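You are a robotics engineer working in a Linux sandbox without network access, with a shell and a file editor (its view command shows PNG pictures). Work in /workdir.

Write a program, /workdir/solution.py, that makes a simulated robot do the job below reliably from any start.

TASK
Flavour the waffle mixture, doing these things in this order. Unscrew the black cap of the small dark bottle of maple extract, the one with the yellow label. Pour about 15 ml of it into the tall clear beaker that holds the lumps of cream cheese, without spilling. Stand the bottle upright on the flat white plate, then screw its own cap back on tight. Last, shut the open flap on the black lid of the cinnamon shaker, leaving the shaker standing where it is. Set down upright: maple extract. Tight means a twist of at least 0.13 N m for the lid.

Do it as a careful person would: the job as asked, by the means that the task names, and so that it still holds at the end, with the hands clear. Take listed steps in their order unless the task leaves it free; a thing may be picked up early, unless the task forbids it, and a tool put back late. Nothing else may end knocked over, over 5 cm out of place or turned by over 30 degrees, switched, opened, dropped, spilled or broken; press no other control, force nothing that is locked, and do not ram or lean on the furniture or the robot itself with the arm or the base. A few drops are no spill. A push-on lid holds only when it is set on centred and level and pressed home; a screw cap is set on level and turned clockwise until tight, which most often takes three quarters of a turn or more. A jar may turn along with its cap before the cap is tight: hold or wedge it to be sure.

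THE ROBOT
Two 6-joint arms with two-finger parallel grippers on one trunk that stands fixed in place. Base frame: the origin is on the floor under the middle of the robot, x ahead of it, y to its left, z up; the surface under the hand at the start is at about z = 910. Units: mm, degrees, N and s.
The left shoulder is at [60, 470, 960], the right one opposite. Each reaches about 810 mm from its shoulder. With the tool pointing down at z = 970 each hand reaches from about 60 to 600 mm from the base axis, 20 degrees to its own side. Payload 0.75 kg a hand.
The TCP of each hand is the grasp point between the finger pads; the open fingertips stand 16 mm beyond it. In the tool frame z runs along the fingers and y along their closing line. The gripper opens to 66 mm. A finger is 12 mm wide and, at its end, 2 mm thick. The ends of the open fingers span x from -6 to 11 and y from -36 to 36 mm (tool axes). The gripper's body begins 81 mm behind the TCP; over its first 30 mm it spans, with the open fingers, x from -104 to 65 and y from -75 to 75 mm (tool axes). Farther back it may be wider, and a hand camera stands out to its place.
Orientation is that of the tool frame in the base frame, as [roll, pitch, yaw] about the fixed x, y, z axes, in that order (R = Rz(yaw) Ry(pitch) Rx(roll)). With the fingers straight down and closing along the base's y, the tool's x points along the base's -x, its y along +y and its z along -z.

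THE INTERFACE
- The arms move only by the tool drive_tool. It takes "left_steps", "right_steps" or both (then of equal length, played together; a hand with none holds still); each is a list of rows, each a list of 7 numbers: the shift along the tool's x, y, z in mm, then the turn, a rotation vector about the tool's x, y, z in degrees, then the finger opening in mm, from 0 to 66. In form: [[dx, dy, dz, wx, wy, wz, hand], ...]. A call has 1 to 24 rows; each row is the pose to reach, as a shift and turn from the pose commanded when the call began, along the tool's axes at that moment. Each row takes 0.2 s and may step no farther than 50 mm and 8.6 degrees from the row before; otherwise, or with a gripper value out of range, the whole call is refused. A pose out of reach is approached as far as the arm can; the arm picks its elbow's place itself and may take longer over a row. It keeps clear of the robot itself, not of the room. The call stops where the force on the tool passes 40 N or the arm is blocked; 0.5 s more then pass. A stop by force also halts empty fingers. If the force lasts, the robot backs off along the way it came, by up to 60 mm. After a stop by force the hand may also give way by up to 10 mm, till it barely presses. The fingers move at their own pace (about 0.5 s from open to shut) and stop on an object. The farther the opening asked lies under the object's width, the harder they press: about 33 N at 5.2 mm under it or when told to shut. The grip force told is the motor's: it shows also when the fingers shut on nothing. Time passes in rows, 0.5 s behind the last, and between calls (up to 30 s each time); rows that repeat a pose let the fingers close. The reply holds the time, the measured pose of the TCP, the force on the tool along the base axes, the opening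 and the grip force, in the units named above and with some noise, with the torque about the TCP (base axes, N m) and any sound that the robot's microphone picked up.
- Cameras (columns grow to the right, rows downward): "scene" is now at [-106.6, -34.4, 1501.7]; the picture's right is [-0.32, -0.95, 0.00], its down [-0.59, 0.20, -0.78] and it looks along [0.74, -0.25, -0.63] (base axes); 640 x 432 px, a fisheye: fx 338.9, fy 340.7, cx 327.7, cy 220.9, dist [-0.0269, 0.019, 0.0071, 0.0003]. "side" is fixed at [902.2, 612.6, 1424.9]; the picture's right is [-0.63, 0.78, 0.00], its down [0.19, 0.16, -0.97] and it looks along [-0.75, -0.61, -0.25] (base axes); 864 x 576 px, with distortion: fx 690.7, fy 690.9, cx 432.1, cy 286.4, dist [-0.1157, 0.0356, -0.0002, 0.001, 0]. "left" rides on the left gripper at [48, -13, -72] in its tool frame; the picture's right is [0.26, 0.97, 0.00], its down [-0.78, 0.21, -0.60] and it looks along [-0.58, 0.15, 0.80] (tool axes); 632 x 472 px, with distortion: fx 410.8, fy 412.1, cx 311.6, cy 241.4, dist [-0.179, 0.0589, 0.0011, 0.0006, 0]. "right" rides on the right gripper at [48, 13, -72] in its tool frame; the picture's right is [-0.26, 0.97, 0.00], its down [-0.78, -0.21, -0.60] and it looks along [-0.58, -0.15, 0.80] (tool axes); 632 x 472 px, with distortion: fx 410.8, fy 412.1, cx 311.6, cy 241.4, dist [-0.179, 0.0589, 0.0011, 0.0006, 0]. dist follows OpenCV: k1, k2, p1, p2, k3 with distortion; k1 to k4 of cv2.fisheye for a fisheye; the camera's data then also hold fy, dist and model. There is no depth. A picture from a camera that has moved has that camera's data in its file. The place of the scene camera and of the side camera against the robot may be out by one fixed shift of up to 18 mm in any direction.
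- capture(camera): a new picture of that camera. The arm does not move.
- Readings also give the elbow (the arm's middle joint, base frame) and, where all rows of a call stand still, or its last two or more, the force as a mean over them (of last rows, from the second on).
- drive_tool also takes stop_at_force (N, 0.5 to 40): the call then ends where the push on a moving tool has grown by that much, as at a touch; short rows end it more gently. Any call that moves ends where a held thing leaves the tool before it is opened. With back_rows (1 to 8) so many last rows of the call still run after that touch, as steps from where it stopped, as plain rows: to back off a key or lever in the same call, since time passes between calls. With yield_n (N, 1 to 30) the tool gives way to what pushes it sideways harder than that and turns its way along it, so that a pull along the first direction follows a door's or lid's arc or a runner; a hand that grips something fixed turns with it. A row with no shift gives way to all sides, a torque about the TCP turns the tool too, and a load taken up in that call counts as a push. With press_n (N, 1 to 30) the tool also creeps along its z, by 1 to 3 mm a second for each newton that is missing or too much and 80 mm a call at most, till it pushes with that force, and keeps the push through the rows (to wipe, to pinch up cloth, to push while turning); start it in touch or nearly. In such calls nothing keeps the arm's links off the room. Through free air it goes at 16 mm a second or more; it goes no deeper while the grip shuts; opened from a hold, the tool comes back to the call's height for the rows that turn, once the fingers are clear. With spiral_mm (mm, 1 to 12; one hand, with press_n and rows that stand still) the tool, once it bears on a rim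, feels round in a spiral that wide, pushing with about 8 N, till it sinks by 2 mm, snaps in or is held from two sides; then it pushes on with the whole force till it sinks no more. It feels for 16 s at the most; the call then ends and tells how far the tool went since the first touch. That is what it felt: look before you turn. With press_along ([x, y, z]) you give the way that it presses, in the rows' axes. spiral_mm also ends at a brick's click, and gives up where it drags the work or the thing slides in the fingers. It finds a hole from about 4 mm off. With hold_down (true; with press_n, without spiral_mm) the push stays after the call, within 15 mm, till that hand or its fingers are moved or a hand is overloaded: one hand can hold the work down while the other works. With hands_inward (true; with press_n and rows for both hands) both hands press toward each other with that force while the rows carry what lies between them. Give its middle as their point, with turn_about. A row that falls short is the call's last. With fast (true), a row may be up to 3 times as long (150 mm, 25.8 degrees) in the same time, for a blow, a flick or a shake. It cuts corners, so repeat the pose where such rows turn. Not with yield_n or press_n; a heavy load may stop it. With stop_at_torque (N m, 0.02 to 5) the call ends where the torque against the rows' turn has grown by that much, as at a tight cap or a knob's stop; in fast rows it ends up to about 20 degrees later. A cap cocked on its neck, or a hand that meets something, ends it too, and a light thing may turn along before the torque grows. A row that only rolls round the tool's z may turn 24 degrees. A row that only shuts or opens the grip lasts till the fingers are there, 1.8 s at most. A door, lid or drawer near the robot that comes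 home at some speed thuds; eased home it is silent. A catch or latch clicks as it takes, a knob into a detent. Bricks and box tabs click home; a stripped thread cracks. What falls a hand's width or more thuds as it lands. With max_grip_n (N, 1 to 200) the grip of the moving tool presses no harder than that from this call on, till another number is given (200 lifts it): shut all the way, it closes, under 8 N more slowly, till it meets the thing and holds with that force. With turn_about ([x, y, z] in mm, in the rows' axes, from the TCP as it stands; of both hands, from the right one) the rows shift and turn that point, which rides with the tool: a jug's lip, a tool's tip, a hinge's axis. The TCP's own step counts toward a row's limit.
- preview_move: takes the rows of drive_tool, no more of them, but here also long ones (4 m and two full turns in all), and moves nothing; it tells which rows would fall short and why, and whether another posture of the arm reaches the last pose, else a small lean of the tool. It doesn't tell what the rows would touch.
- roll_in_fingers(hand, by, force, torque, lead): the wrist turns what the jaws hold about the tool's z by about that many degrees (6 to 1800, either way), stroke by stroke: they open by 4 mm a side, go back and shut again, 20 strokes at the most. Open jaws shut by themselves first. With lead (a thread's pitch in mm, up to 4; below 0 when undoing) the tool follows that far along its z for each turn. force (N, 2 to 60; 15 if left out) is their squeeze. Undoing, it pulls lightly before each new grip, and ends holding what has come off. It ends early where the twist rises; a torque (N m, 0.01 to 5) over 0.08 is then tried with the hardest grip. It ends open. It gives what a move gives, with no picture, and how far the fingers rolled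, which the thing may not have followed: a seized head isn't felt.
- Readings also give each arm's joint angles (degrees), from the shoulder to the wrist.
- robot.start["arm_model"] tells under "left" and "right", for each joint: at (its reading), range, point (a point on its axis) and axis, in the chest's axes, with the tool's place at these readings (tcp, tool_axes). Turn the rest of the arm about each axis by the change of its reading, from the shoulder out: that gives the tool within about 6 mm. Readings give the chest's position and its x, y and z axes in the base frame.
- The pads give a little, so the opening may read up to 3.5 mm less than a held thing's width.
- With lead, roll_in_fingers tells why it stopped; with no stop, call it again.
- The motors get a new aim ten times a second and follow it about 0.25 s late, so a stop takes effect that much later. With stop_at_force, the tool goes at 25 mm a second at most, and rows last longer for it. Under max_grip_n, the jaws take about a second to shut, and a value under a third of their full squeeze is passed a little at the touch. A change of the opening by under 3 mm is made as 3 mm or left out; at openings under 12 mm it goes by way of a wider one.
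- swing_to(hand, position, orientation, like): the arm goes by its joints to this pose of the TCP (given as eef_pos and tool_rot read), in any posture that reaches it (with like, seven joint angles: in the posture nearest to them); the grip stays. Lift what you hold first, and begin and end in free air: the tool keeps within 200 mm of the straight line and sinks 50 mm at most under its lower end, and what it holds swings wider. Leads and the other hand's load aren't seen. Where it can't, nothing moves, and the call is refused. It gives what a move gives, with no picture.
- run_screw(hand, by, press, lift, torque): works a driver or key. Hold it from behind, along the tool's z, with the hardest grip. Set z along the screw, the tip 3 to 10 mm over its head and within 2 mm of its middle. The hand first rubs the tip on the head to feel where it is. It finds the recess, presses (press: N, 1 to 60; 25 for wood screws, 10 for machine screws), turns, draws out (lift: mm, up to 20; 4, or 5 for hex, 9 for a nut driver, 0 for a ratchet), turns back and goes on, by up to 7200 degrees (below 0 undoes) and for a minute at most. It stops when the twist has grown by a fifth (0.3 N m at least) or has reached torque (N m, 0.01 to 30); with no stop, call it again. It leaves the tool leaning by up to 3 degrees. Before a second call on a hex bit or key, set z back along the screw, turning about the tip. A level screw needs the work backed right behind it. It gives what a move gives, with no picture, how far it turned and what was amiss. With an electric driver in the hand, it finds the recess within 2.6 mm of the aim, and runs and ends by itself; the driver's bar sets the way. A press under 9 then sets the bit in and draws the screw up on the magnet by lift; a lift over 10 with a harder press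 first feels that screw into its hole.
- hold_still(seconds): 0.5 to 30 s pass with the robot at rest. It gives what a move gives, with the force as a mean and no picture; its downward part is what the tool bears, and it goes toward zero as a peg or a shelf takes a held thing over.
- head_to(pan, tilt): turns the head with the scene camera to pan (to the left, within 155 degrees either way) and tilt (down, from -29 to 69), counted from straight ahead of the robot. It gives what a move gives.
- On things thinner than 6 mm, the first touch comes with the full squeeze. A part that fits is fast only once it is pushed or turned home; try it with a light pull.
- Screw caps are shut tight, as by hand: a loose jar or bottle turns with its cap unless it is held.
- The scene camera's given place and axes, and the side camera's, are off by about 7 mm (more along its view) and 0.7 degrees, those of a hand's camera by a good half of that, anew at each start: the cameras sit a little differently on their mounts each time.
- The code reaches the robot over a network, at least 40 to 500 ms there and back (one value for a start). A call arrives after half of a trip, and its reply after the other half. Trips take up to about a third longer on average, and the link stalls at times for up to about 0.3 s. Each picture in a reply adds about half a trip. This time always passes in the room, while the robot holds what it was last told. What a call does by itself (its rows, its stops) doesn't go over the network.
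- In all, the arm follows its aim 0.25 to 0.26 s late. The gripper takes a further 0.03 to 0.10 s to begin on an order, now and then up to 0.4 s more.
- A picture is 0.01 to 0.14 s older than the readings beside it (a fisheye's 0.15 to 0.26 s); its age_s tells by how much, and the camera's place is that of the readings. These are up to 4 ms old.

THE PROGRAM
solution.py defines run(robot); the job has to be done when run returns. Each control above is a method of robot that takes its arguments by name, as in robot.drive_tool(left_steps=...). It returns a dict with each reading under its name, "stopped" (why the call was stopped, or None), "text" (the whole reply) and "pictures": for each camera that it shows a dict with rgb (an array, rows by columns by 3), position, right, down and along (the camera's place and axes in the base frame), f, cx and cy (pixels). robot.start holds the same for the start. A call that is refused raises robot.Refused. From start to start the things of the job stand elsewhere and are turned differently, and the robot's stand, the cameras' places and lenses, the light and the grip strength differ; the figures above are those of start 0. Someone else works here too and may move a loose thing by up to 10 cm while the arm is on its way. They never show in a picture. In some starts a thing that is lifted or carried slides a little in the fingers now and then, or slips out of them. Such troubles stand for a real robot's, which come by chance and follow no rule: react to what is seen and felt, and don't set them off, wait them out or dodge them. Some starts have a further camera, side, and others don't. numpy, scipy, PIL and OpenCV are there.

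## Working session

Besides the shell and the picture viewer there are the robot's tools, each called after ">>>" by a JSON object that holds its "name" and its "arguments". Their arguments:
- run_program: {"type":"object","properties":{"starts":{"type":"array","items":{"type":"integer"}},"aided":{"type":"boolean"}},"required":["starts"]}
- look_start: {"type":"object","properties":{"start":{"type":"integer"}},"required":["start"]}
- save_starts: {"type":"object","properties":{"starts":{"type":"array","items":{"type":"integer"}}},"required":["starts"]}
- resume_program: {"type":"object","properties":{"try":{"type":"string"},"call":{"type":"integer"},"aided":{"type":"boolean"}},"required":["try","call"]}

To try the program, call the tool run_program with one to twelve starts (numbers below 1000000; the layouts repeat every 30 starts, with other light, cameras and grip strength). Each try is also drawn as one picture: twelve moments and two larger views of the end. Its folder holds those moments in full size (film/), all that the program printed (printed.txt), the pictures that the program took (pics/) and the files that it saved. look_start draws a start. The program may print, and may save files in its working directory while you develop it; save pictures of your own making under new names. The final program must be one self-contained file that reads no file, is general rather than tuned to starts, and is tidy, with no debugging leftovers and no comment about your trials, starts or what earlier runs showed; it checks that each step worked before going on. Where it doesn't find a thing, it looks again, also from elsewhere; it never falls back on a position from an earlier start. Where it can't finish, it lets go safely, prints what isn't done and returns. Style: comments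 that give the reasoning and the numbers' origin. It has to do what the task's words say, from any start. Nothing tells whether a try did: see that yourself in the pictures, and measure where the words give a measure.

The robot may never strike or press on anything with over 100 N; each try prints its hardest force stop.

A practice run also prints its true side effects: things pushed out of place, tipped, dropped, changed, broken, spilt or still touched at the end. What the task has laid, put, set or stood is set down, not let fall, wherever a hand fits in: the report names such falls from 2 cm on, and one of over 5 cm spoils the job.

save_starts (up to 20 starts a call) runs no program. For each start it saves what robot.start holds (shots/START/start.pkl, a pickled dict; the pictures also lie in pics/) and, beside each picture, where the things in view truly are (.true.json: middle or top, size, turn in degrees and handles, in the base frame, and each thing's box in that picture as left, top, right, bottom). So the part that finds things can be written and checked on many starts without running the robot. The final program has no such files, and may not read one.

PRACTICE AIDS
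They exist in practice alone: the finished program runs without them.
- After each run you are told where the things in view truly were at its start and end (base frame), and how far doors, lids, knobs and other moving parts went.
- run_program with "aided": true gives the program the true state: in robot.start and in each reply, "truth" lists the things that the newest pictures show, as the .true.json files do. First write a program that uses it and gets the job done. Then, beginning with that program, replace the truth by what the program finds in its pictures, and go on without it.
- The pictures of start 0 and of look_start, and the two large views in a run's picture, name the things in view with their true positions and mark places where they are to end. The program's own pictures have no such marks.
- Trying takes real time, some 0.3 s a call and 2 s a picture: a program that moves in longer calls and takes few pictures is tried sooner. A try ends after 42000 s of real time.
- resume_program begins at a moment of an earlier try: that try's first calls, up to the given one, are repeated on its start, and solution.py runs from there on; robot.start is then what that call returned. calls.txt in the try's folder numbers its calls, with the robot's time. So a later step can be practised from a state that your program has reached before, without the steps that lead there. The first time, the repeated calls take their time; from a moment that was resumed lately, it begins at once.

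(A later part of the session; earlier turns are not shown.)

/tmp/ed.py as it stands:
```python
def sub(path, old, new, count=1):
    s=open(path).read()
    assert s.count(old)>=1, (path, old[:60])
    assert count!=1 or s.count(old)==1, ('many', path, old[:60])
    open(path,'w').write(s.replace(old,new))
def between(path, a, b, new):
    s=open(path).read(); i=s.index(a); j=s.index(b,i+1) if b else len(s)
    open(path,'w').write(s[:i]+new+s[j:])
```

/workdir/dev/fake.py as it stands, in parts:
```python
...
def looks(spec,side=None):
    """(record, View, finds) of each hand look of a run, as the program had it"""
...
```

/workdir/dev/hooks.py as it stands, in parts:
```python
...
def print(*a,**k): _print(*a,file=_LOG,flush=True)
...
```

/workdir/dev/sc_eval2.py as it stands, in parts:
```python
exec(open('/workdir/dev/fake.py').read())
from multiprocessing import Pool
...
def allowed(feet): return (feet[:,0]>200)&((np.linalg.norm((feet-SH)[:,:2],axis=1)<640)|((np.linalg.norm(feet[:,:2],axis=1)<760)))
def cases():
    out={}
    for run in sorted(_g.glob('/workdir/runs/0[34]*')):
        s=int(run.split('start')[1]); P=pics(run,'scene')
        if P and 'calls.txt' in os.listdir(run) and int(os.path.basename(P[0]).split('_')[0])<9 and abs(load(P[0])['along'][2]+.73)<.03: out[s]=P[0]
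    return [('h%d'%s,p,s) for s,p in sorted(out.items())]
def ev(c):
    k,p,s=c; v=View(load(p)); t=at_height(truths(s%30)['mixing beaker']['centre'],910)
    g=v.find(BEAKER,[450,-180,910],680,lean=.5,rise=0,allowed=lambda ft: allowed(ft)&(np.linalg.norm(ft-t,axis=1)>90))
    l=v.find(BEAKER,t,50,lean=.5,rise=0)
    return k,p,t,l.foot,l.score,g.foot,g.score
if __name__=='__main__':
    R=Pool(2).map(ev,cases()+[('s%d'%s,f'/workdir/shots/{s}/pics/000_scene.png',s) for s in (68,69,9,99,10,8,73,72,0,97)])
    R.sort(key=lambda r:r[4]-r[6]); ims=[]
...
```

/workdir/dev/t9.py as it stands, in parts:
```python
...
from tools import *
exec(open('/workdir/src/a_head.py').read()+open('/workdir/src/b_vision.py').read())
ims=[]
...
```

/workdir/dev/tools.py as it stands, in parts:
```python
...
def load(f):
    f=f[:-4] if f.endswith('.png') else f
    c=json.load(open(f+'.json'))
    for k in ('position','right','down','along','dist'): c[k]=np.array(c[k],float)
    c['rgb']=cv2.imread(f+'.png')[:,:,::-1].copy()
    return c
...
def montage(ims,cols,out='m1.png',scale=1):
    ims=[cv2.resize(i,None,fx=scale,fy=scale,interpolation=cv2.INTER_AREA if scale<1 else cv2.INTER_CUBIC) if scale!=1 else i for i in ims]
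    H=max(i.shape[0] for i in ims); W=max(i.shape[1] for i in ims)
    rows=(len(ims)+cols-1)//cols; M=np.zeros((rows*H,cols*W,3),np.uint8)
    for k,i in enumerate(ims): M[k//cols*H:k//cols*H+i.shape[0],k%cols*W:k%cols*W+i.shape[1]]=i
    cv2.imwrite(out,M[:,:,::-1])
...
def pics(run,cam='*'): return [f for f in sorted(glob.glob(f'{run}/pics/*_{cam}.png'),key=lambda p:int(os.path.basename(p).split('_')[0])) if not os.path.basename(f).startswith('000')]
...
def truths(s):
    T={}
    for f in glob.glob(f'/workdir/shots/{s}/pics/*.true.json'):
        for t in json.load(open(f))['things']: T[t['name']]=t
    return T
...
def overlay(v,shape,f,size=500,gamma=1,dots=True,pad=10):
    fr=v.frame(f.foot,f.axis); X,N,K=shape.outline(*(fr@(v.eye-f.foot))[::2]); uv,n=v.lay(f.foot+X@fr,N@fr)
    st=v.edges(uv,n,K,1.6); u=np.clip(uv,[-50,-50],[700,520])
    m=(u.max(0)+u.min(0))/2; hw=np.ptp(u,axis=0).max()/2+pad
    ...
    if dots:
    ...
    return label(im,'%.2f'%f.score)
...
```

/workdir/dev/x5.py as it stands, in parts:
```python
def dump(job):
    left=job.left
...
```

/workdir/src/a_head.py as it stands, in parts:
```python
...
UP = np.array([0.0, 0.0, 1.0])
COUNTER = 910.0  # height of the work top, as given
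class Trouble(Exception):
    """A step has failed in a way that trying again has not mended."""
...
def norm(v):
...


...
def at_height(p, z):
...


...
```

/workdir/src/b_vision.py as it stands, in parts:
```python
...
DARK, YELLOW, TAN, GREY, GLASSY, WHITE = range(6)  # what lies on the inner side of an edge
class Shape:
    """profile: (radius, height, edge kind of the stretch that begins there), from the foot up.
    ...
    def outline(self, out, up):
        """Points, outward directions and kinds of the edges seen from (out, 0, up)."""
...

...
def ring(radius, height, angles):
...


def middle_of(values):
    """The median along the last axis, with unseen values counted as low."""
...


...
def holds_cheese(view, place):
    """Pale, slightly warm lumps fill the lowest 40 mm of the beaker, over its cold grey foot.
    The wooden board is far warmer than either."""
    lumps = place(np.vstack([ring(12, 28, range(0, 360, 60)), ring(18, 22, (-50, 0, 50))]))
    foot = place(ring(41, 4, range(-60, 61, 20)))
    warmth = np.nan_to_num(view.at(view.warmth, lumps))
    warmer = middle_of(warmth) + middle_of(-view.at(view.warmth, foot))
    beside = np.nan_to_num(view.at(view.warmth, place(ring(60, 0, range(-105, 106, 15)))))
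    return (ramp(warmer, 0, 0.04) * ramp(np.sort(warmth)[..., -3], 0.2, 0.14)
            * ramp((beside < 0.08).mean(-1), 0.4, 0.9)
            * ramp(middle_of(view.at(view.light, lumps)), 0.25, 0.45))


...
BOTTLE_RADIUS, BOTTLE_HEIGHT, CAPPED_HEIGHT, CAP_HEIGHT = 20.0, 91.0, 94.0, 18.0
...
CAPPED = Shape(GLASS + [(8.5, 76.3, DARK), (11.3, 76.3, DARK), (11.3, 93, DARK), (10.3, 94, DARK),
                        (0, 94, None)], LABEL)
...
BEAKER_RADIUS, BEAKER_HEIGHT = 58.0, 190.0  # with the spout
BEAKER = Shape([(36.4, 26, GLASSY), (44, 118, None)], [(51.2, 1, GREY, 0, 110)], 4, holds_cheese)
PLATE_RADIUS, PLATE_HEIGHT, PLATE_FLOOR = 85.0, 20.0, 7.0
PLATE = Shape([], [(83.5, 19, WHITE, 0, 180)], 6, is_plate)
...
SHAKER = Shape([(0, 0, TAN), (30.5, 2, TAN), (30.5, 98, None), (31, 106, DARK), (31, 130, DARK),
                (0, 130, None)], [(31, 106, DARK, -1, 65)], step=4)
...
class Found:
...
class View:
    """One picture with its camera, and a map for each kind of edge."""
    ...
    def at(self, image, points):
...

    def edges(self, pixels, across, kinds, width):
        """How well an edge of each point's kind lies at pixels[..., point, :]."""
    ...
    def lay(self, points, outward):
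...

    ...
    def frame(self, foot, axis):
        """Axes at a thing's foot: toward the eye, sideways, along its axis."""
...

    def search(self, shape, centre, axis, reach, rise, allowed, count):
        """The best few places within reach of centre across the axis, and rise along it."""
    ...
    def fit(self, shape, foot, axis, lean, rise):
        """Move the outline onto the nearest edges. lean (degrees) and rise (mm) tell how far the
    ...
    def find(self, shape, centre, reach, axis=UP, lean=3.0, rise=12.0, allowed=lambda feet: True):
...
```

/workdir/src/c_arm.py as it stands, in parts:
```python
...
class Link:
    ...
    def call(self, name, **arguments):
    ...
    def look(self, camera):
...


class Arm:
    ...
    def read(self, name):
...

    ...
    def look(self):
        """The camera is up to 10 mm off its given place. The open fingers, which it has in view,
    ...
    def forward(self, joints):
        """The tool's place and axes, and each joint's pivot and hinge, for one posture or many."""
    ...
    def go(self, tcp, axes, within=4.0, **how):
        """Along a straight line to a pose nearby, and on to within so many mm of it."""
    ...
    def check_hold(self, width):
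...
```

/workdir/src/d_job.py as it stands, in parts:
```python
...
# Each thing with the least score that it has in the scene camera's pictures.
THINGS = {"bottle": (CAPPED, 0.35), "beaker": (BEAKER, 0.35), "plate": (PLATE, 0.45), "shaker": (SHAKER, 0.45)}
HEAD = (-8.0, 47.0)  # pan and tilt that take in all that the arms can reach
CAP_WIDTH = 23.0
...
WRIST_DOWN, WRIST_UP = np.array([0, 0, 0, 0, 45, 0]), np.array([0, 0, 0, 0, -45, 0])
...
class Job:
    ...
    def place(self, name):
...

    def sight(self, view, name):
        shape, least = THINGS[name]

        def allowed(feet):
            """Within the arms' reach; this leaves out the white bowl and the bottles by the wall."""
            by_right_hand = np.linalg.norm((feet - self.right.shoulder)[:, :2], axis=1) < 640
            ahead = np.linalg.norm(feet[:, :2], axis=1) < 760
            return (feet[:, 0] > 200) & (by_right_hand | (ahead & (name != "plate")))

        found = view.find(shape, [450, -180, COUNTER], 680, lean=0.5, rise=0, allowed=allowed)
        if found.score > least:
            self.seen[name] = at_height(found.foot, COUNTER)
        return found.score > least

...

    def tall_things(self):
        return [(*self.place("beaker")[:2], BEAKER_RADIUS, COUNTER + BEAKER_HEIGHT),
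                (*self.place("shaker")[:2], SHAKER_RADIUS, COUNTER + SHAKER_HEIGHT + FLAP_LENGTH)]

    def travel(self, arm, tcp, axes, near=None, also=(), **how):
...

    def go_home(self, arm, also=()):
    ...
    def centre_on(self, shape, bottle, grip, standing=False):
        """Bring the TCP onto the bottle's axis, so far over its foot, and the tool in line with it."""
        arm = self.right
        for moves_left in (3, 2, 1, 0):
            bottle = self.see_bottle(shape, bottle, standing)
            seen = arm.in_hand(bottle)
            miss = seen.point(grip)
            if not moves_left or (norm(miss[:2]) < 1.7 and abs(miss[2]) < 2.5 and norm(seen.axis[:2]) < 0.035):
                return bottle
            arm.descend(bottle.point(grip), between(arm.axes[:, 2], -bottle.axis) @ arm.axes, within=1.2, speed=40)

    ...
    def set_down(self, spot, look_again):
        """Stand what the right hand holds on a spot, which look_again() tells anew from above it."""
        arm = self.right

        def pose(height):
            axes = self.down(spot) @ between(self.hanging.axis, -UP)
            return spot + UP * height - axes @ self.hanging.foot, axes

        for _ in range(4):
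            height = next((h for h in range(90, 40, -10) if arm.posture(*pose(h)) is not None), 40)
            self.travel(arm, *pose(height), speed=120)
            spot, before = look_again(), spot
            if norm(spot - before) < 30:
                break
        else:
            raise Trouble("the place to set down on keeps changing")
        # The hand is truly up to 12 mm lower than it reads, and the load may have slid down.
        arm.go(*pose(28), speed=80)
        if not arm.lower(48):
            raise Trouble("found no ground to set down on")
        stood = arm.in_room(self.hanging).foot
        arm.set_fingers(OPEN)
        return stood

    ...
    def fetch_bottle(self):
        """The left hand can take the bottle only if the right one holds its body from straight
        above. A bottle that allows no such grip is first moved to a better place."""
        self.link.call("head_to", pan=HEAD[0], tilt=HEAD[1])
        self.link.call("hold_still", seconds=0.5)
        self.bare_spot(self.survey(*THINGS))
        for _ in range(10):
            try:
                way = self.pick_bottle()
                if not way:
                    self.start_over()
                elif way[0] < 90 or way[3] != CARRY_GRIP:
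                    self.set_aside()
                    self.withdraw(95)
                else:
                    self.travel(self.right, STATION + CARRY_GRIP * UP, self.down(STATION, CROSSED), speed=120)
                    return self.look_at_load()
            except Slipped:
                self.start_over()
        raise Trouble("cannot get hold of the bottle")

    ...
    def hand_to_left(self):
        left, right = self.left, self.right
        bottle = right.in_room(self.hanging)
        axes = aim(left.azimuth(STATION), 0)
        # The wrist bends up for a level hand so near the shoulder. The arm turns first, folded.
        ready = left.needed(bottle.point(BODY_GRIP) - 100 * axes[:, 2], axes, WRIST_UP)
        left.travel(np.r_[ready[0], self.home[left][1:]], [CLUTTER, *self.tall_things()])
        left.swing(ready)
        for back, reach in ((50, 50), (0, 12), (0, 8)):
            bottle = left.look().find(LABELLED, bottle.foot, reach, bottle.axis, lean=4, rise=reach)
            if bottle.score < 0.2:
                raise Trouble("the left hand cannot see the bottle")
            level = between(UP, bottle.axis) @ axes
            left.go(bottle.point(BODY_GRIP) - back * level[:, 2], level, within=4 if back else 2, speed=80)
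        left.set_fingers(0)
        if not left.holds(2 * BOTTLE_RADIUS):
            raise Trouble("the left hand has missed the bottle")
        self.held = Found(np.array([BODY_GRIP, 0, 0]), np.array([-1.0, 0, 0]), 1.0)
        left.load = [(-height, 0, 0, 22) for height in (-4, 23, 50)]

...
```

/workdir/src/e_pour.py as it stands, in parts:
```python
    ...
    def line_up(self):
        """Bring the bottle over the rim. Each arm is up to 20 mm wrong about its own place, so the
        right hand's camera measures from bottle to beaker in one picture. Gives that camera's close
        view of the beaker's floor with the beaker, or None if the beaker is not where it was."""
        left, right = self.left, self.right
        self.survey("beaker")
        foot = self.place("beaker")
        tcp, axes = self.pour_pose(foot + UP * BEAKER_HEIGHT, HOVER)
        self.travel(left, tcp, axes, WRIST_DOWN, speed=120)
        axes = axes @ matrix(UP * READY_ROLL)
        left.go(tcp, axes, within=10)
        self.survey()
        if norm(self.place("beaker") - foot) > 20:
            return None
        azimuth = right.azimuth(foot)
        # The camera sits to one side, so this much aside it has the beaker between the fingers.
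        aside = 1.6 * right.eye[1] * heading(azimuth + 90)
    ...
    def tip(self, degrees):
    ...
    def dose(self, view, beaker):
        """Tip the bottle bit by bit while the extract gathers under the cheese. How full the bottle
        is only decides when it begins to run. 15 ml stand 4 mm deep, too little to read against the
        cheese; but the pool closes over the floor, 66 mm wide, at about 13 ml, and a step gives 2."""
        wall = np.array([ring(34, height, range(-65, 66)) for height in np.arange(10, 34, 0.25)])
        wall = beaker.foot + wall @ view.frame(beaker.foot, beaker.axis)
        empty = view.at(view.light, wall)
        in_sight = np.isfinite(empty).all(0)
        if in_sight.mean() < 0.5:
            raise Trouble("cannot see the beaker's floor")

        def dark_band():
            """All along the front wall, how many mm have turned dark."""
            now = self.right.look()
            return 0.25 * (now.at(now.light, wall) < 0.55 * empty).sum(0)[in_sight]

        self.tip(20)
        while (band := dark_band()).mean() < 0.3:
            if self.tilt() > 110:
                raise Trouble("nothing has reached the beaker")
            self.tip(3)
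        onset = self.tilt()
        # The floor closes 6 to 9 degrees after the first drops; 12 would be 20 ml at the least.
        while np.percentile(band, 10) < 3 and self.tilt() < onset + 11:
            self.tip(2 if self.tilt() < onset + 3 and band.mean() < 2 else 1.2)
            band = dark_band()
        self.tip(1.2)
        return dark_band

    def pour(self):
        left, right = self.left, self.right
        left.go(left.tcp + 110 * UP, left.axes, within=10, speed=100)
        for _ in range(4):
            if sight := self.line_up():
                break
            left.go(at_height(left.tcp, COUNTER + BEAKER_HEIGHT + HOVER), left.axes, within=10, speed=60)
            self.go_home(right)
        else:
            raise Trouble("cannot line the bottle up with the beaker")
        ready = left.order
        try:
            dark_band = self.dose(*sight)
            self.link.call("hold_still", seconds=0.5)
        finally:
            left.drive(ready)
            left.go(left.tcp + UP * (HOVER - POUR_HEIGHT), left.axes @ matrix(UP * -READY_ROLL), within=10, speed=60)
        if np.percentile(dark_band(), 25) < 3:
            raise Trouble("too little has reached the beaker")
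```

View /workdir/m1.png

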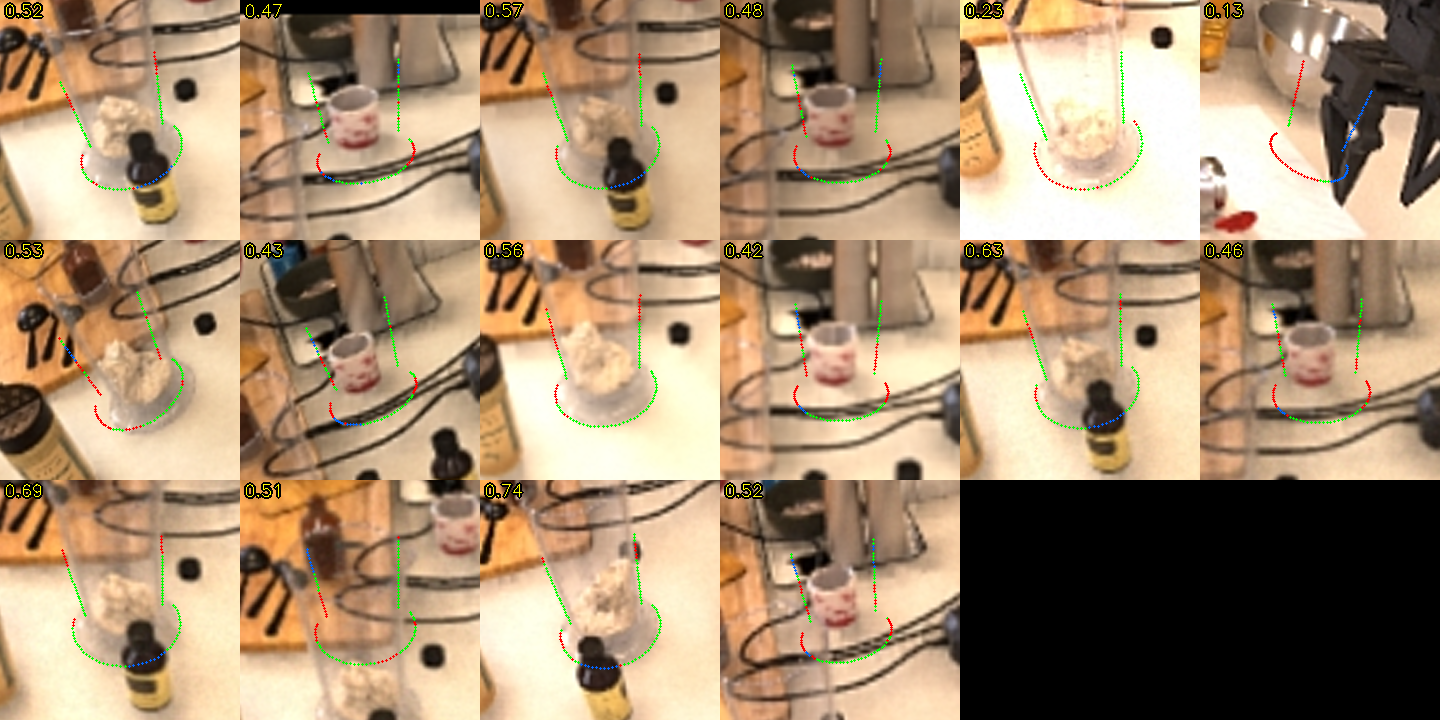

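```bash
cd /workdir; cat > dev/sc_feat.py <<'E'
exec(open('/workdir/dev/sc_eval2.py').read().split('def ev(')[0])
def ev(c):
    k,p,s=c; v=View(load(p)); t=at_height(truths(s%30)['mixing beaker']['centre'],910)
    l=v.find(BEAKER,t,50,lean=.5,rise=0)
    G=[v.fit(BEAKER,f,UP,.5,1) for f in v.search(BEAKER,np.array([450,-180,910.]),UP,680,0,lambda ft: allowed(ft)&(np.linalg.norm(ft-t,axis=1)>60),6)]
    return k,p,l.foot,[g.foot for g in G if g.score>.15 and norm(g.foot-l.foot)>40]
if __name__=='__main__':
    R=Pool(2).map(ev,cases()+[('s%s'%s,f'/workdir/shots/{s}/pics/000_scene.png',int(s)) for s in os.listdir('/workdir/shots')])
    pickle.dump(R,open('/tmp/cand.pkl','wb'))
E
OMP_NUM_THREADS=1 python3 dev/sc_feat.py; cat > dev/sc_feat2.py <<'E'
exec(open('/workdir/dev/fake.py').read())
np.set_printoptions(precision=3)
R=pickle.load(open('/tmp/cand.pkl','rb')); T,F=[],[]
def feat(v,foot):
    fr=v.frame(foot,UP); place=lambda p: foot+p@fr
    X,N,K=BEAKER.outline(*(fr@(v.eye-foot))[::2]); uv,n=v.lay(place(X),N@fr); pixel=norm(v.eye-foot)/v.focal
    st=np.clip(v.edges(uv,n,K,1.4+.3/pixel),-.5,1)
    lumps=place(np.vstack([ring(12,28,range(0,360,60)),ring(18,22,(-50,0,50))])); ft=place(ring(41,4,range(-60,61,20)))
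    w=np.nan_to_num(v.at(v.warmth,lumps)); c=v.at(v.rgb,lumps); red=(c[:,0]-c[:,1])/(c[:,0]+c[:,1]+.3); yel=(c[:,1]-c[:,2])/(c[:,2]+c[:,1]+.3)
    ftw=place(ring(43,3,range(-100,101,10))); out=place(ring(60,0,range(-105,106,15)))
    lf=v.at(v.light,ftw); lo=v.at(v.light,out)
    return dict(score=v.fit(BEAKER,foot,UP,.5,1).score,glassy=np.nanmean(st[K==GLASSY]),grey=np.nanmean(st[K==GREY]),warmer=middle_of(w)+middle_of(-v.at(v.warmth,ft)),w=np.median(w),w3=np.sort(w)[-3],
      beside=(np.nan_to_num(v.at(v.warmth,out))<.08).mean(),light=middle_of(v.at(v.light,lumps)),red=np.median(red),yel=np.median(yel),hue=np.median(yel-red),
      footl=np.median(lf),footsd=np.median(np.abs(np.diff(lf))),outl=np.median(lo),ratio=np.median(lf)/np.median(lo),lumpfoot=middle_of(v.at(v.light,lumps))/np.median(lf),outsd=np.median(np.abs(np.diff(lo))))
for k,p,t,G in R:
    v=View(load(p)); T.append(dict(feat(v,t),k=k)); F+=[dict(feat(v,g),k=k,g=g) for g in G]
F=[f for f in F if f['score']>.25]
print(len(T),len(F))
for key in T[0]:
    if key!='k': print('%8s'%key,'T',np.nanpercentile([t[key] for t in T],[0,2,10,50,90,100]),'F',np.nanpercentile([t[key] for t in F],[0,10,50,90,100]))
print({k:round(float(x),3) for t in T if t['k']=='h30' for k,x in t.items() if k!='k'})
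pickle.dump((T,F),open('/tmp/feat.pkl','wb'))
E
python3 dev/sc_feat2.py 2>/dev/null
```

```text
97 217
   score T [0.22  0.527 0.678 0.863 0.948 0.977] F [0.251 0.269 0.365 0.464 0.596]
  glassy T [0.417 0.501 0.646 0.943 0.997 1.   ] F [0.171 0.271 0.52  0.755 0.951]
    grey T [0.418 0.483 0.697 0.824 0.936 0.977] F [0.088 0.175 0.367 0.565 0.938]
  warmer T [0.014 0.044 0.054 0.064 0.077 0.092] F [0.016 0.035 0.055 0.103 0.143]
       w T [0.04  0.041 0.048 0.062 0.073 0.099] F [-0.008  0.025  0.081  0.12   0.147]
      w3 T [0.041 0.05  0.057 0.07  0.079 0.113] F [0.011 0.032 0.108 0.146 0.172]
  beside T [0.8   0.861 0.973 1.    1.    1.   ] F [0.733 0.8   1.    1.    1.   ]
   light T [0.679 0.7   0.835 0.916 1.008 1.064] F [0.426 0.62  0.692 0.904 1.17 ]
     red T [0.016 0.017 0.023 0.031 0.038 0.059] F [-0.008  0.017  0.064  0.087  0.117]
     yel T [0.017 0.019 0.022 0.031 0.036 0.041] F [-0.019 -0.003  0.015  0.054  0.104]
     hue T [-0.02  -0.013 -0.008 -0.002  0.006  0.017] F [-0.115 -0.091 -0.022 -0.     0.058]
   footl T [0.795 0.801 0.862 0.915 0.961 1.035] F [0.252 0.515 0.812 1.006 1.292]
  footsd T [0.012 0.014 0.018 0.025 0.036 0.051] F [0.003 0.015 0.042 0.071 0.114]
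    outl T [1.009 1.023 1.066 1.112 1.161 1.197] F [0.281 0.81  0.903 1.087 1.327]
   ratio T [0.745 0.772 0.79  0.822 0.849 0.917] F [0.494 0.625 0.885 0.979 1.076]
lumpfoot T [0.787 0.817 0.913 1.005 1.095 1.16 ] F [0.451 0.712 0.92  1.306 3.33 ]
   outsd T [0.005 0.007 0.012 0.021 0.033 0.065] F [0.005 0.018 0.093 0.145 0.241]
{'score': 0.22, 'glassy': 0.914, 'grey': 0.46, 'warmer': 0.014, 'w': 0.073, 'w3': 0.093, 'beside': 1.0, 'light': 0.921, 'red': 0.035, 'yel': 0.035, 'hue': -0.008, 'footl': 0.946, 'footsd': 0.018, 'outl': 1.032, 'ratio': 0.917, 'lumpfoot': 0.973, 'outsd': 0.011}
```

```bash
cd /workdir; cat > /tmp/t.py <<'E'
import pickle,numpy as np
np.set_printoptions(precision=2,suppress=True,linewidth=200)
T,F=pickle.load(open('/tmp/feat.pkl','rb'))
ramp=lambda v,b,g: np.clip((v-b)/(g-b),.1,1)
def base(f): return f['score']/ramp(f['warmer'],0,.04)
def show(name,g):
    t=sorted((g(f),f['k']) for f in T)[:5]; x=sorted(((g(f),f['k'],tuple(f['g'][:2].round())) for f in F),reverse=True)[:4]
    print(name,'T',' '.join('%s:%.2f'%(k,s) for s,k in t),'| F',' '.join('%s:%.2f(%d,%d)'%(k,s,*p) for s,k,p in x))
show('now',lambda f:f['score'])
w=lambda f: base(f)*ramp(f['warmer'],-.03,.03)
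show('warmer',w)
a=lambda f: ramp(f['outsd'],.12,.04); b=lambda f: ramp(f['light'],.5,.8); c=lambda f: ramp(f['outl'],.8,1.0); d=lambda f: ramp(f['yel'],-.005,.015); e=lambda f: ramp(f['red'],.09,.05); r=lambda f: ramp(f['ratio'],1,.9)
for n,fs in dict(a=[a],b=[b],c=[c],ab=[a,b],bc=[b,c],abc=[a,b,c],ad=[a,d],cd=[c,d],cde=[c,d,e],cr=[c,r],bcr=[b,c,r],acr=[a,c,r],cer=[c,e,r],cdr=[c,d,r]).items(): show(n,lambda f: w(f)*np.prod([g(f) for g in fs]))
E
python3 /tmp/t.py
```

```text
now T h30:0.22 s68:0.52 s69:0.53 h9:0.55 h8:0.56 | F s8:0.60(561,53) h16:0.55(564,179) s71:0.54(668,150) s10:0.52(708,-130)
warmer T h30:0.46 s68:0.52 s69:0.53 h9:0.55 h8:0.56 | F s6:0.83(767,-140) s5:0.77(764,-130) s8:0.60(561,53) h5:0.59(797,-134)
a T s68:0.39 h38:0.40 h30:0.46 h8:0.47 s98:0.50 | F s6:0.83(767,-140) s5:0.77(764,-130) h5:0.57(797,-134) s71:0.52(668,150)
b T h8:0.33 s68:0.35 h38:0.38 s98:0.44 h30:0.46 | F s71:0.54(668,150) s101:0.48(689,152) s11:0.47(696,149) s62:0.47(486,-24)
c T h30:0.46 s68:0.52 s69:0.53 h9:0.55 h8:0.56 | F s71:0.54(668,150) h46:0.50(591,167) h38:0.49(366,49) s101:0.48(689,152)
ab T h38:0.26 s68:0.26 h8:0.28 s98:0.33 h30:0.46 | F s71:0.52(668,150) s101:0.48(689,152) s11:0.47(696,149) s62:0.47(486,-24)
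bc T h8:0.33 s68:0.35 h38:0.38 s98:0.44 h30:0.46 | F s71:0.54(668,150) s101:0.48(689,152) s11:0.47(696,149) s62:0.47(486,-24)
abc T h38:0.26 s68:0.26 h8:0.28 s98:0.33 h30:0.46 | F s71:0.52(668,150) s101:0.48(689,152) s11:0.47(696,149) s62:0.47(486,-24)
ad T s68:0.39 h38:0.40 h30:0.46 h8:0.47 s98:0.50 | F s6:0.83(767,-140) s5:0.77(764,-130) h5:0.57(797,-134) s71:0.52(668,150)
cd T h30:0.46 s68:0.52 s69:0.53 h9:0.55 h8:0.56 | F s71:0.54(668,150) h46:0.50(591,167) h38:0.49(366,49) s101:0.48(689,152)
cde T h30:0.46 h4:0.48 s68:0.52 s69:0.53 h9:0.55 | F s71:0.54(668,150) h38:0.49(366,49) h46:0.48(591,167) s101:0.48(689,152)
cr T h30:0.38 s68:0.52 s69:0.53 h9:0.55 h8:0.56 | F h46:0.50(591,167) h38:0.49(366,49) s101:0.48(689,152) s71:0.44(668,150)
bcr T h8:0.33 s68:0.35 h38:0.38 h30:0.38 s98:0.44 | F s101:0.48(689,152) s71:0.44(668,150) h2:0.42(514,22) h11:0.41(697,146)
acr T h30:0.38 s68:0.39 h38:0.40 h8:0.47 s98:0.50 | F h38:0.49(366,49) s101:0.48(689,152) s71:0.42(668,150) s62:0.38(486,-24)
cer T h30:0.38 h4:0.48 s68:0.52 s69:0.53 h9:0.55 | F h38:0.49(366,49) h46:0.48(591,167) s101:0.48(689,152) s71:0.44(668,150)
cdr T h30:0.38 s68:0.52 s69:0.53 h9:0.55 h8:0.56 | F h46:0.50(591,167) h38:0.49(366,49) s101:0.48(689,152) s71:0.44(668,150)
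```

```bash
cd /workdir; cat > /tmp/t.py <<'E'
exec(open('/workdir/dev/fake.py').read())
np.set_printoptions(precision=2)
for r,S in ((47,(31,32,33,34,35,36,37,38,39,41)),(48,(34,40,42,43,44,45))):
  for s in S:
    out=[]
    for l,v,fs in looks(f'{r}s{s}','right'):
        for f in fs:
            if f[1]=='BEAKER':
                fr=v.frame(f[3],f[4]); out.append('%.2f/%.2f/%.2f'%(f[5],middle_of(v.at(v.light,f[3]+ring(60,0,range(-105,106,15))@fr)),np.nanmedian(v.at(v.light,f[3]+ring(60,0,range(-105,106,15))@fr))))
    print(r,s,*out)
R={k:(p,t) for k,p,t,G in pickle.load(open('/tmp/cand.pkl','rb'))}; ims=[]
for k,x,y in (('s71',668,150),('h46',591,167),('h38',366,49),('s101',689,152),('s62',486,-24),('h2',514,22)):
    ims.append(overlay(View(load(R[k][0])),BEAKER,Found(np.array([x,y,910.]),UP,0),220,pad=25))
montage(ims,6,'/workdir/m1.png')
E
python3 /tmp/t.py 2>&1 | tail -20
```

```text
47 31 0.90/0.95/0.95 0.88/0.92/0.92 0.87/0.93/0.93 0.76/1.09/1.09
47 32 0.91/0.97/0.97 0.92/0.98/0.98 0.89/0.98/0.98 0.90/0.98/0.98 0.90/0.97/0.97 0.91/0.97/0.97 0.87/0.98/0.98
47 33 0.80/0.98/0.98 0.81/0.93/0.93 0.76/0.93/0.93 0.84/1.01/1.01 0.79/0.93/0.93 0.83/0.94/0.94
47 34 0.68/0.99/0.99 0.76/0.98/0.98 0.70/1.00/1.00 0.83/0.99/0.99 0.69/1.00/1.00 0.65/1.07/1.07
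47 35 0.87/1.03/1.03 0.86/0.95/0.95 0.86/0.92/0.92 0.87/0.93/0.93 0.89/0.97/0.97 0.84/0.93/0.93 0.88/0.98/0.98
47 36 0.88/0.94/0.94 0.87/0.89/0.89 0.87/0.89/0.89 0.86/0.89/0.89
47 37 0.92/0.94/0.94 0.91/0.89/0.89 0.90/0.91/0.91 0.91/0.94/0.94 0.91/0.93/0.93 0.90/0.94/0.94 0.90/0.97/0.97
47 38 0.77/1.04/1.04 0.74/0.96/0.96 0.73/0.95/0.95 0.73/0.96/0.96 0.75/0.95/0.95 0.75/0.96/0.96 0.87/0.94/0.94
47 39 0.86/1.07/1.07 0.86/1.10/1.10 0.85/1.03/1.03 0.85/1.03/1.03 0.87/1.04/1.04 0.83/1.04/1.04 0.81/1.11/1.11 0.85/1.07/1.07 0.83/1.08/1.08 0.83/1.07/1.07 0.82/1.03/1.03 0.83/1.07/1.07 0.83/1.06/1.06 0.89/1.07/1.07
47 41 0.95/1.04/1.04 0.94/1.03/1.03 0.90/1.07/1.07
48 34 0.68/0.97/0.97 0.68/0.96/0.96 0.68/0.99/0.99
48 40 0.88/1.00/1.00 0.90/1.00/1.00 0.90/1.00/1.00 0.86/1.08/1.08
48 42 0.74/1.00/1.00 0.65/1.00/1.00 0.61/1.00/1.00 0.86/1.06/1.06
48 43 0.86/0.87/0.87 0.87/0.87/0.87 0.77/0.96/0.96
48 44 0.90/0.93/0.93 0.88/0.89/0.89 0.83/0.94/0.94
48 45 0.89/0.93/0.93 0.91/0.90/0.90 0.74/0.98/0.98
```

View /workdir/m1.png

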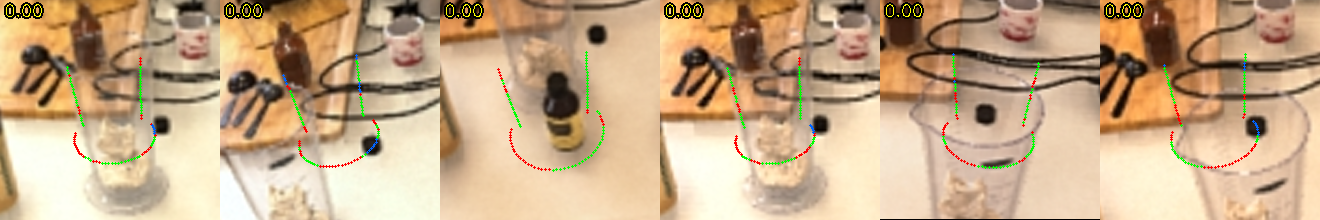

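```bash
cd /workdir; cat > /tmp/t.py <<'E'
exec(open('/workdir/dev/fake.py').read())
for run in sorted(_g.glob('/workdir/runs/047*')):
    C,F=pickle.load(open(run+'/log.pkl','rb')); print(run[-7:])
    for name in ('BEAKER','PLATE','SHAKER'):
        fs=[f for f in F if f[0][1]=='scene' and f[1]==name]; p=np.median([f[3] for f in fs],0)
        print('  ',name[:3],' '.join('%.2f'%f[5]+('' if norm(f[3]-p)<15 else '!%d'%norm(f[3]-p)) for f in fs))
E
python3 /tmp/t.py 2>&1 | tail -50
```

```text
start30
   BEA 0.32 0.38 0.58 0.43 0.57
   PLA 0.69 0.67 0.67 0.67
   SHA 0.83 0.84 0.84 0.84
start31
   BEA 0.81 0.81 0.82 0.82 0.83 0.82 0.82 0.83 0.83
   PLA 0.88 0.87 0.81 0.90 0.83 0.84 0.86 0.88 0.74
   SHA 0.83 0.83 0.83 0.83 0.83 0.83 0.84 0.84 0.83
start32
   BEA 0.86 0.87 0.88 0.86 0.87 0.63 0.84 0.86 0.86
   PLA 0.92 0.92 0.99 0.99 0.92 0.92 0.93 0.81 0.85
   SHA 0.80 0.80 0.80 0.80 0.81 0.76 0.80 0.80 0.80
start33
   BEA 0.78 0.77 0.77 0.77 0.77 0.77 0.74 0.75 0.75
   PLA 0.94 0.94 0.90 0.89 0.91 0.91 0.92 0.73 0.87
   SHA 0.73 0.74 0.73 0.73 0.73 0.73 0.74 0.73 0.73
start34
   BEA 0.82 0.82 0.82 0.80 0.78 0.43 0.43
   PLA 1.00 1.00 0.98 0.97 0.97 0.86 0.96
   SHA 0.85 0.86 0.85 0.85 0.84 0.85 0.86
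start35
   BEA 0.91 0.91 0.90 0.81 0.90 0.91 0.92
   PLA 0.83 0.84 0.89 0.89 0.89 0.73 0.76
   SHA 0.84 0.84 0.83 0.64 0.82 0.84 0.84
start36
   BEA 0.92 0.92 0.90 0.59 0.91 0.93 0.94
   PLA 0.95 0.94 0.99 0.99 0.99 0.88 0.87
   SHA 0.78 0.78 0.78 0.56 0.77 0.78 0.78
start37
   BEA 0.87 0.86 0.87 0.87 0.82 0.88 0.88
   PLA 0.99 0.99 0.92 0.92 0.92 0.87 0.94
   SHA 0.82 0.82 0.82 0.67 0.81 0.82 0.82
start38
   BEA 0.57 0.57 0.75 0.75 0.75 0.75 0.72 0.74 0.76
   PLA 0.95 0.94 0.93 0.92 0.92 0.92 0.91 0.72 0.83
   SHA 0.75 0.75 0.75 0.75 0.74 0.66 0.74 0.74 0.74
start39
   BEA 0.69 0.68 0.68 0.69 0.69 0.68 0.66 0.60 0.66 0.63 0.65
   PLA 1.00 1.00 0.96 0.95 0.95 0.94 0.96 1.00 1.00 0.94 0.93
   SHA 0.80 0.81 0.81 0.81 0.81 0.81 0.81 0.80 0.80 0.81 0.82
start40
   BEA 0.74 0.78
   PLA 0.65 0.65
   SHA 0.65 0.66
start41
   BEA 0.74 0.74 0.75 0.75 0.75 0.74 0.72 0.75 0.73
   PLA 0.86 0.86 0.90 0.91 0.91 0.90 0.91 0.74 0.82
   SHA 0.79 0.79 0.78 0.78 0.79 0.79 0.80 0.78 0.78
```

```bash
cd /workdir; cp -r src src_bak_2230; cat /tmp/ed.py; cat > /tmp/e1.py <<'E'
exec(open('/tmp/ed.py').read())
sub('src/b_vision.py','''    return (ramp(warmer, 0, 0.04) * ramp(np.sort(warmth)[..., -3], 0.2, 0.14)
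            * ramp((beside < 0.08).mean(-1), 0.4, 0.9)
            * ramp(middle_of(view.at(view.light, lumps)), 0.25, 0.45))
''','''    return (ramp(warmer, -0.03, 0.03) * ramp(np.sort(warmth)[..., -3], 0.2, 0.14)
            * ramp((beside < 0.08).mean(-1), 0.4, 0.9)
            * ramp(middle_of(view.at(view.light, lumps)), 0.25, 0.45))


def stands_free(view, place):
    """From afar, a pot among the cords has much the beaker's edges, but no bare counter round it."""
    beside = view.at(view.light, place(ring(60, 0, range(-105, 106, 15))))
    return holds_cheese(view, place) * ramp(middle_of(beside), 0.8, 1.0)
''')
sub('src/b_vision.py','''BEAKER = Shape([(36.4, 26, GLASSY), (44, 118, None)], [(51.2, 1, GREY, 0, 110)], 4, holds_cheese)
''','''BEAKER, DISTANT_BEAKER = (Shape([(36.4, 26, GLASSY), (44, 118, None)], [(51.2, 1, GREY, 0, 110)], 4, filling)
                          for filling in (holds_cheese, stands_free))
''')
sub('src/d_job.py','''THINGS = {"bottle": (CAPPED, 0.35), "beaker": (BEAKER, 0.35), "plate": (PLATE, 0.45), "shaker": (SHAKER, 0.45)}
''','''THINGS = {"bottle": (CAPPED, 0.35), "beaker": (DISTANT_BEAKER, 0.35), "plate": (PLATE, 0.45),
          "shaker": (SHAKER, 0.45)}
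MOVED = 130.0  # someone may move a thing by 100 mm; the rest is for the cameras' errors
''')
between('src/d_job.py','    def sight(self','    def tall_things','''    def sight(self, view, name, sure=False, anywhere=False):
        """Note where a thing shows in a scene picture: near its last place, if it has one. Where a
        hand may be hiding it, only a sure sighting counts."""
        shape, least = THINGS[name]

        def allowed(feet):
            """Within the arms' reach; this leaves out the white bowl and the bottles by the wall."""
            by_right_hand = np.linalg.norm((feet - self.right.shoulder)[..., :2], axis=-1) < 640
            ahead = np.linalg.norm(feet[..., :2], axis=-1) < 760
            return (feet[..., 0] > 200) & (by_right_hand | (ahead & (name != "plate")))

        region = (self.seen[name], MOVED) if name in self.seen and not anywhere else ([450, -180, COUNTER], 680)
        found = view.find(shape, *region, lean=0.5, rise=0, allowed=allowed)
        if in_sight := found.score > (0.6 if sure else least) and allowed(found.foot):
            self.seen[name] = at_height(found.foot, COUNTER)
        return in_sight

    def survey(self, *needed):
        """Look for all things; for those needed, again with the head turned if they don't show."""
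        view = self.link.look("scene")
        missing = [name for name in THINGS if not self.sight(view, name, name not in needed) and name in needed]
        for pan, tilt in ((20, 5), (-20, -8), (0, 0)) if missing else ():
            self.turn_head(pan, tilt)
            other = self.link.look("scene")
            missing = [name for name in missing if not self.sight(other, name, anywhere=True)]
        if missing:
            raise Trouble(f"cannot find the {missing[0]}")
        return view

    def turn_head(self, pan, tilt):
        self.link.call("head_to", pan=HEAD[0] + pan, tilt=HEAD[1] + tilt)
        self.link.call("hold_still", seconds=0.5)  # its pictures are up to 0.26 s old

''')
sub('src/d_job.py','''        self.link.call("head_to", pan=HEAD[0], tilt=HEAD[1])
        self.link.call("hold_still", seconds=0.5)
        self.bare_spot''','''        self.turn_head(0, 0)
        self.bare_spot''')
sub('src/d_job.py','''        arm = self.right
        self.survey("bottle")
''','''        arm = self.right
        self.seen.pop("bottle", None)  # the hand itself may have moved it
        self.survey("bottle")
''')
sub('src/e_pour.py','''        self.survey("beaker")
        foot = self.place("beaker")
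''','''        self.survey("beaker")
        left.go(left.tcp + 110 * UP, left.axes, within=10, speed=100)
        foot = self.place("beaker")
''')
sub('src/e_pour.py','''        left.go(left.tcp + 110 * UP, left.axes, within=10, speed=100)
        for _ in range(4):''','''        for _ in range(4):''')
sub('src/e_pour.py','''            self.go_home(right)
        else:''','''            self.back_to_station()
        else:''')
sub('src/e_pour.py','''    def pour(self):
        left, right = self.left, self.right
''','''    def back_to_station(self):
        """There the left hand hides nothing from the scene camera."""
        left = self.left
        self.go_home(self.right)
        tcp, axes = left.forward(self.station[left])[:2]
        if norm(tcp - left.tcp) > 20:
            self.travel(left, tcp + 110 * UP, axes, WRIST_UP, speed=120)
            left.go(tcp, axes, speed=80)
        left.check_hold(2 * BOTTLE_RADIUS)

    def pour(self):
        left = self.left
''')
sub('src/e_pour.py','''        self.tip(1.2)
        return''','''        self.tip(1.5)
        return''')
sub('src/f_cap.py','''        left, right = self.left, self.right
        self.go_home(right)
        tcp, axes = left.forward(self.station[left])[:2]
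        self.travel(left, tcp + 110 * UP, axes, WRIST_UP, speed=120)
        left.go(tcp, axes, speed=80)
        left.check_hold(2 * BOTTLE_RADIUS)
''','''        right = self.right
        self.back_to_station()
''')
E
python3 /tmp/e1.py; time OMP_NUM_THREADS=1 python3 dev/sc_eval.py 2>&1 | grep -A3 beaker; grep -v "find\|fingers" runs/048_start39/log.txt | cut -c1-260 | tail -22
```

```text
def sub(path, old, new, count=1):
    s=open(path).read()
    assert s.count(old)>=1, (path, old[:60])
    assert count!=1 or s.count(old)==1, ('many', path, old[:60])
    open(path,'w').write(s.replace(old,new))
def between(path, a, b, new):
    s=open(path).read(); i=s.index(a); j=s.index(b,i+1) if b else len(s)
    open(path,'w').write(s[:i]+new+s[j:])
beaker true 69:0.53 68:0.55 9:0.56 99:0.63 98:0.68 8:0.68 4:0.69 72:0.73
   false 11:0.48[696, 149] 62:0.47[486, -24] 2:0.46[513, 22] 8:0.44[370, 42] 65:0.42[646, -724] 66:0.42[523, 38]
   wrong []
   range [ 316. -100.  910.] [605. 200. 910.] max r 617.7782773778955
   way (75, 0, 0, 45.0) cpu 0.6 bias [0. 0. 0.]
   way (75, 0, 0, 45.0) cpu 0.2 bias [ -8.1 -23.6   0. ]
   way (75, 0, 0, 45.0) cpu 0.2 bias [ -6.7 -21.8   0. ]
   load slid -0.5 [10.3  0.1 43.7] [-14.3  -0.3 -55.5] maple  [451.0, -157.0, 1047.0] y115.0 t1 | rel 0
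   lower 35 True [ 389.  -655.4  985. ] by [  0.9   0.2 -32. ] 
   stood [ 391.7 -655.4  908.1]
   way (90, 0, 0, 45.0) cpu 0.0 bias [-12.9 -21.7   0. ]
   way (90, 0, 0, 45.0) cpu 0.0 bias [-16.6 -14.9   0. ]
   load slid -4.1 [-0.6  0.6 38.5] [  1.9   0.1 -57.3] maple  [402.0, -647.0, 1046.0] y48.0 t1 | rel 0
   STOP 50 stopped in row 8 (right hand): the held thing left the tool; the commanded pose is now the measured one
FAIL fetch_bottle [('fetch_bottle', 1053), ('pick_bottle', 974), ('close_in', 914), ('_cg2', 1672), ('choose_grasp', 907)] <run_path>.Trouble: no room or reach to take the bottle
    62 left [ 300.6  470.  1158. ] q [  0.2 -19.2  90.8  -0.2 108.9  -0. ] lead [-0.2 -0.   0.   0.2  0.  -0.1] gap 66.0 F [-0.1, 0.4, 0.6] T -0.05
    62 right [ 294.2 -468.3 1166.2] q [  0.6 -21.   90.6  -0.2 109.    0.7] lead [-0.6 -0.1 -0.5  0.2  0.2 -0.9] gap 66.0 F [3.6, -1.2, -2.6] T -0.02
real	1m53.515s
user	3m29.967s
sys	0m1.175s
```

```bash
cd /workdir; ls runs/048_start39/pics | grep png | tr '\n' ' '; python3 - <<'E'
exec(open('/workdir/dev/fake.py').read())
C,F=pickle.load(open('/workdir/runs/048_start39/log.pkl','rb'))
for n,name,r in C:
    if 48<=n<=53: print(n,name,r['clock'],r['right_eef_pos'],r['right_tool_rot'],r['right_finger_gap'],r.get('stopped'))
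for f in F:
    if f[0][0]>50 and f[1]=='CAPPED': print(f[0],f[3],f[5])
P=pics('/workdir/runs/048_start39','scene')
montage([load(P[-1])['rgb']],1,'/workdir/m1.png',1.6)
E
grep -l "left the tool" runs/*/log.txt; sed -n 48,53p runs/048_start39/calls.txt | cut -c1-200
```

```text
000_left.png 000_right.png 000_scene.png 000_side.png 003_scene.png 004_scene.png 007_scene.png 008_right.png 011_scene.png 012_right.png 015_right.png 018_right.png 023_right.png 026_scene.png 046_scene.png 048_scene.png 049_right.png 051_right.png 054_right.png 059_right.png 064_scene.png 067_scene.png 070_scene.png 073_scene.png 074_scene.png 075_left.png 076_right.png 48 drive_tool 72.9 [402.6, -645.7, 1043.4] [176.8, 0.9, 150.9] 38.2 None
50 drive_tool 77.0 [375.1, -497.0, 1057.7] [176.5, 0.0, 156.7] 0.0 stopped in row 8 (right hand): the held thing left the tool; the commanded pose is now the measured one
51 drive_tool 78.5 [375.2, -497.0, 1057.8] [176.5, 0.1, 156.7] 66.0 None
52 drive_tool 80.1 [298.2, -457.3, 1163.2] [176.8, 1.8, -179.6] 66.0 None
(53, 'scene') [627.1 118.7 910. ] 0.2647979072161742
(56, 'scene') [623.8  98.3 910. ] 0.2625989821754687
(59, 'scene') [620.6  95.9 910. ] 0.3588241130893353
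runs/026_start0/log.txt
runs/036_start2/log.txt
runs/036_start3/log.txt
runs/037_start2/log.txt
runs/037_start6/log.txt
runs/043_start16/log.txt
runs/044_start16/log.txt
runs/045_start16/log.txt
runs/045_start46/log.txt
runs/046_start8/log.txt
runs/048_start39/log.txt
48 72.9 s drive_tool
49 73.0 s capture
50 77.0 s drive_tool
51 78.5 s drive_tool
52 80.1 s drive_tool
53 80.2 s capture
```

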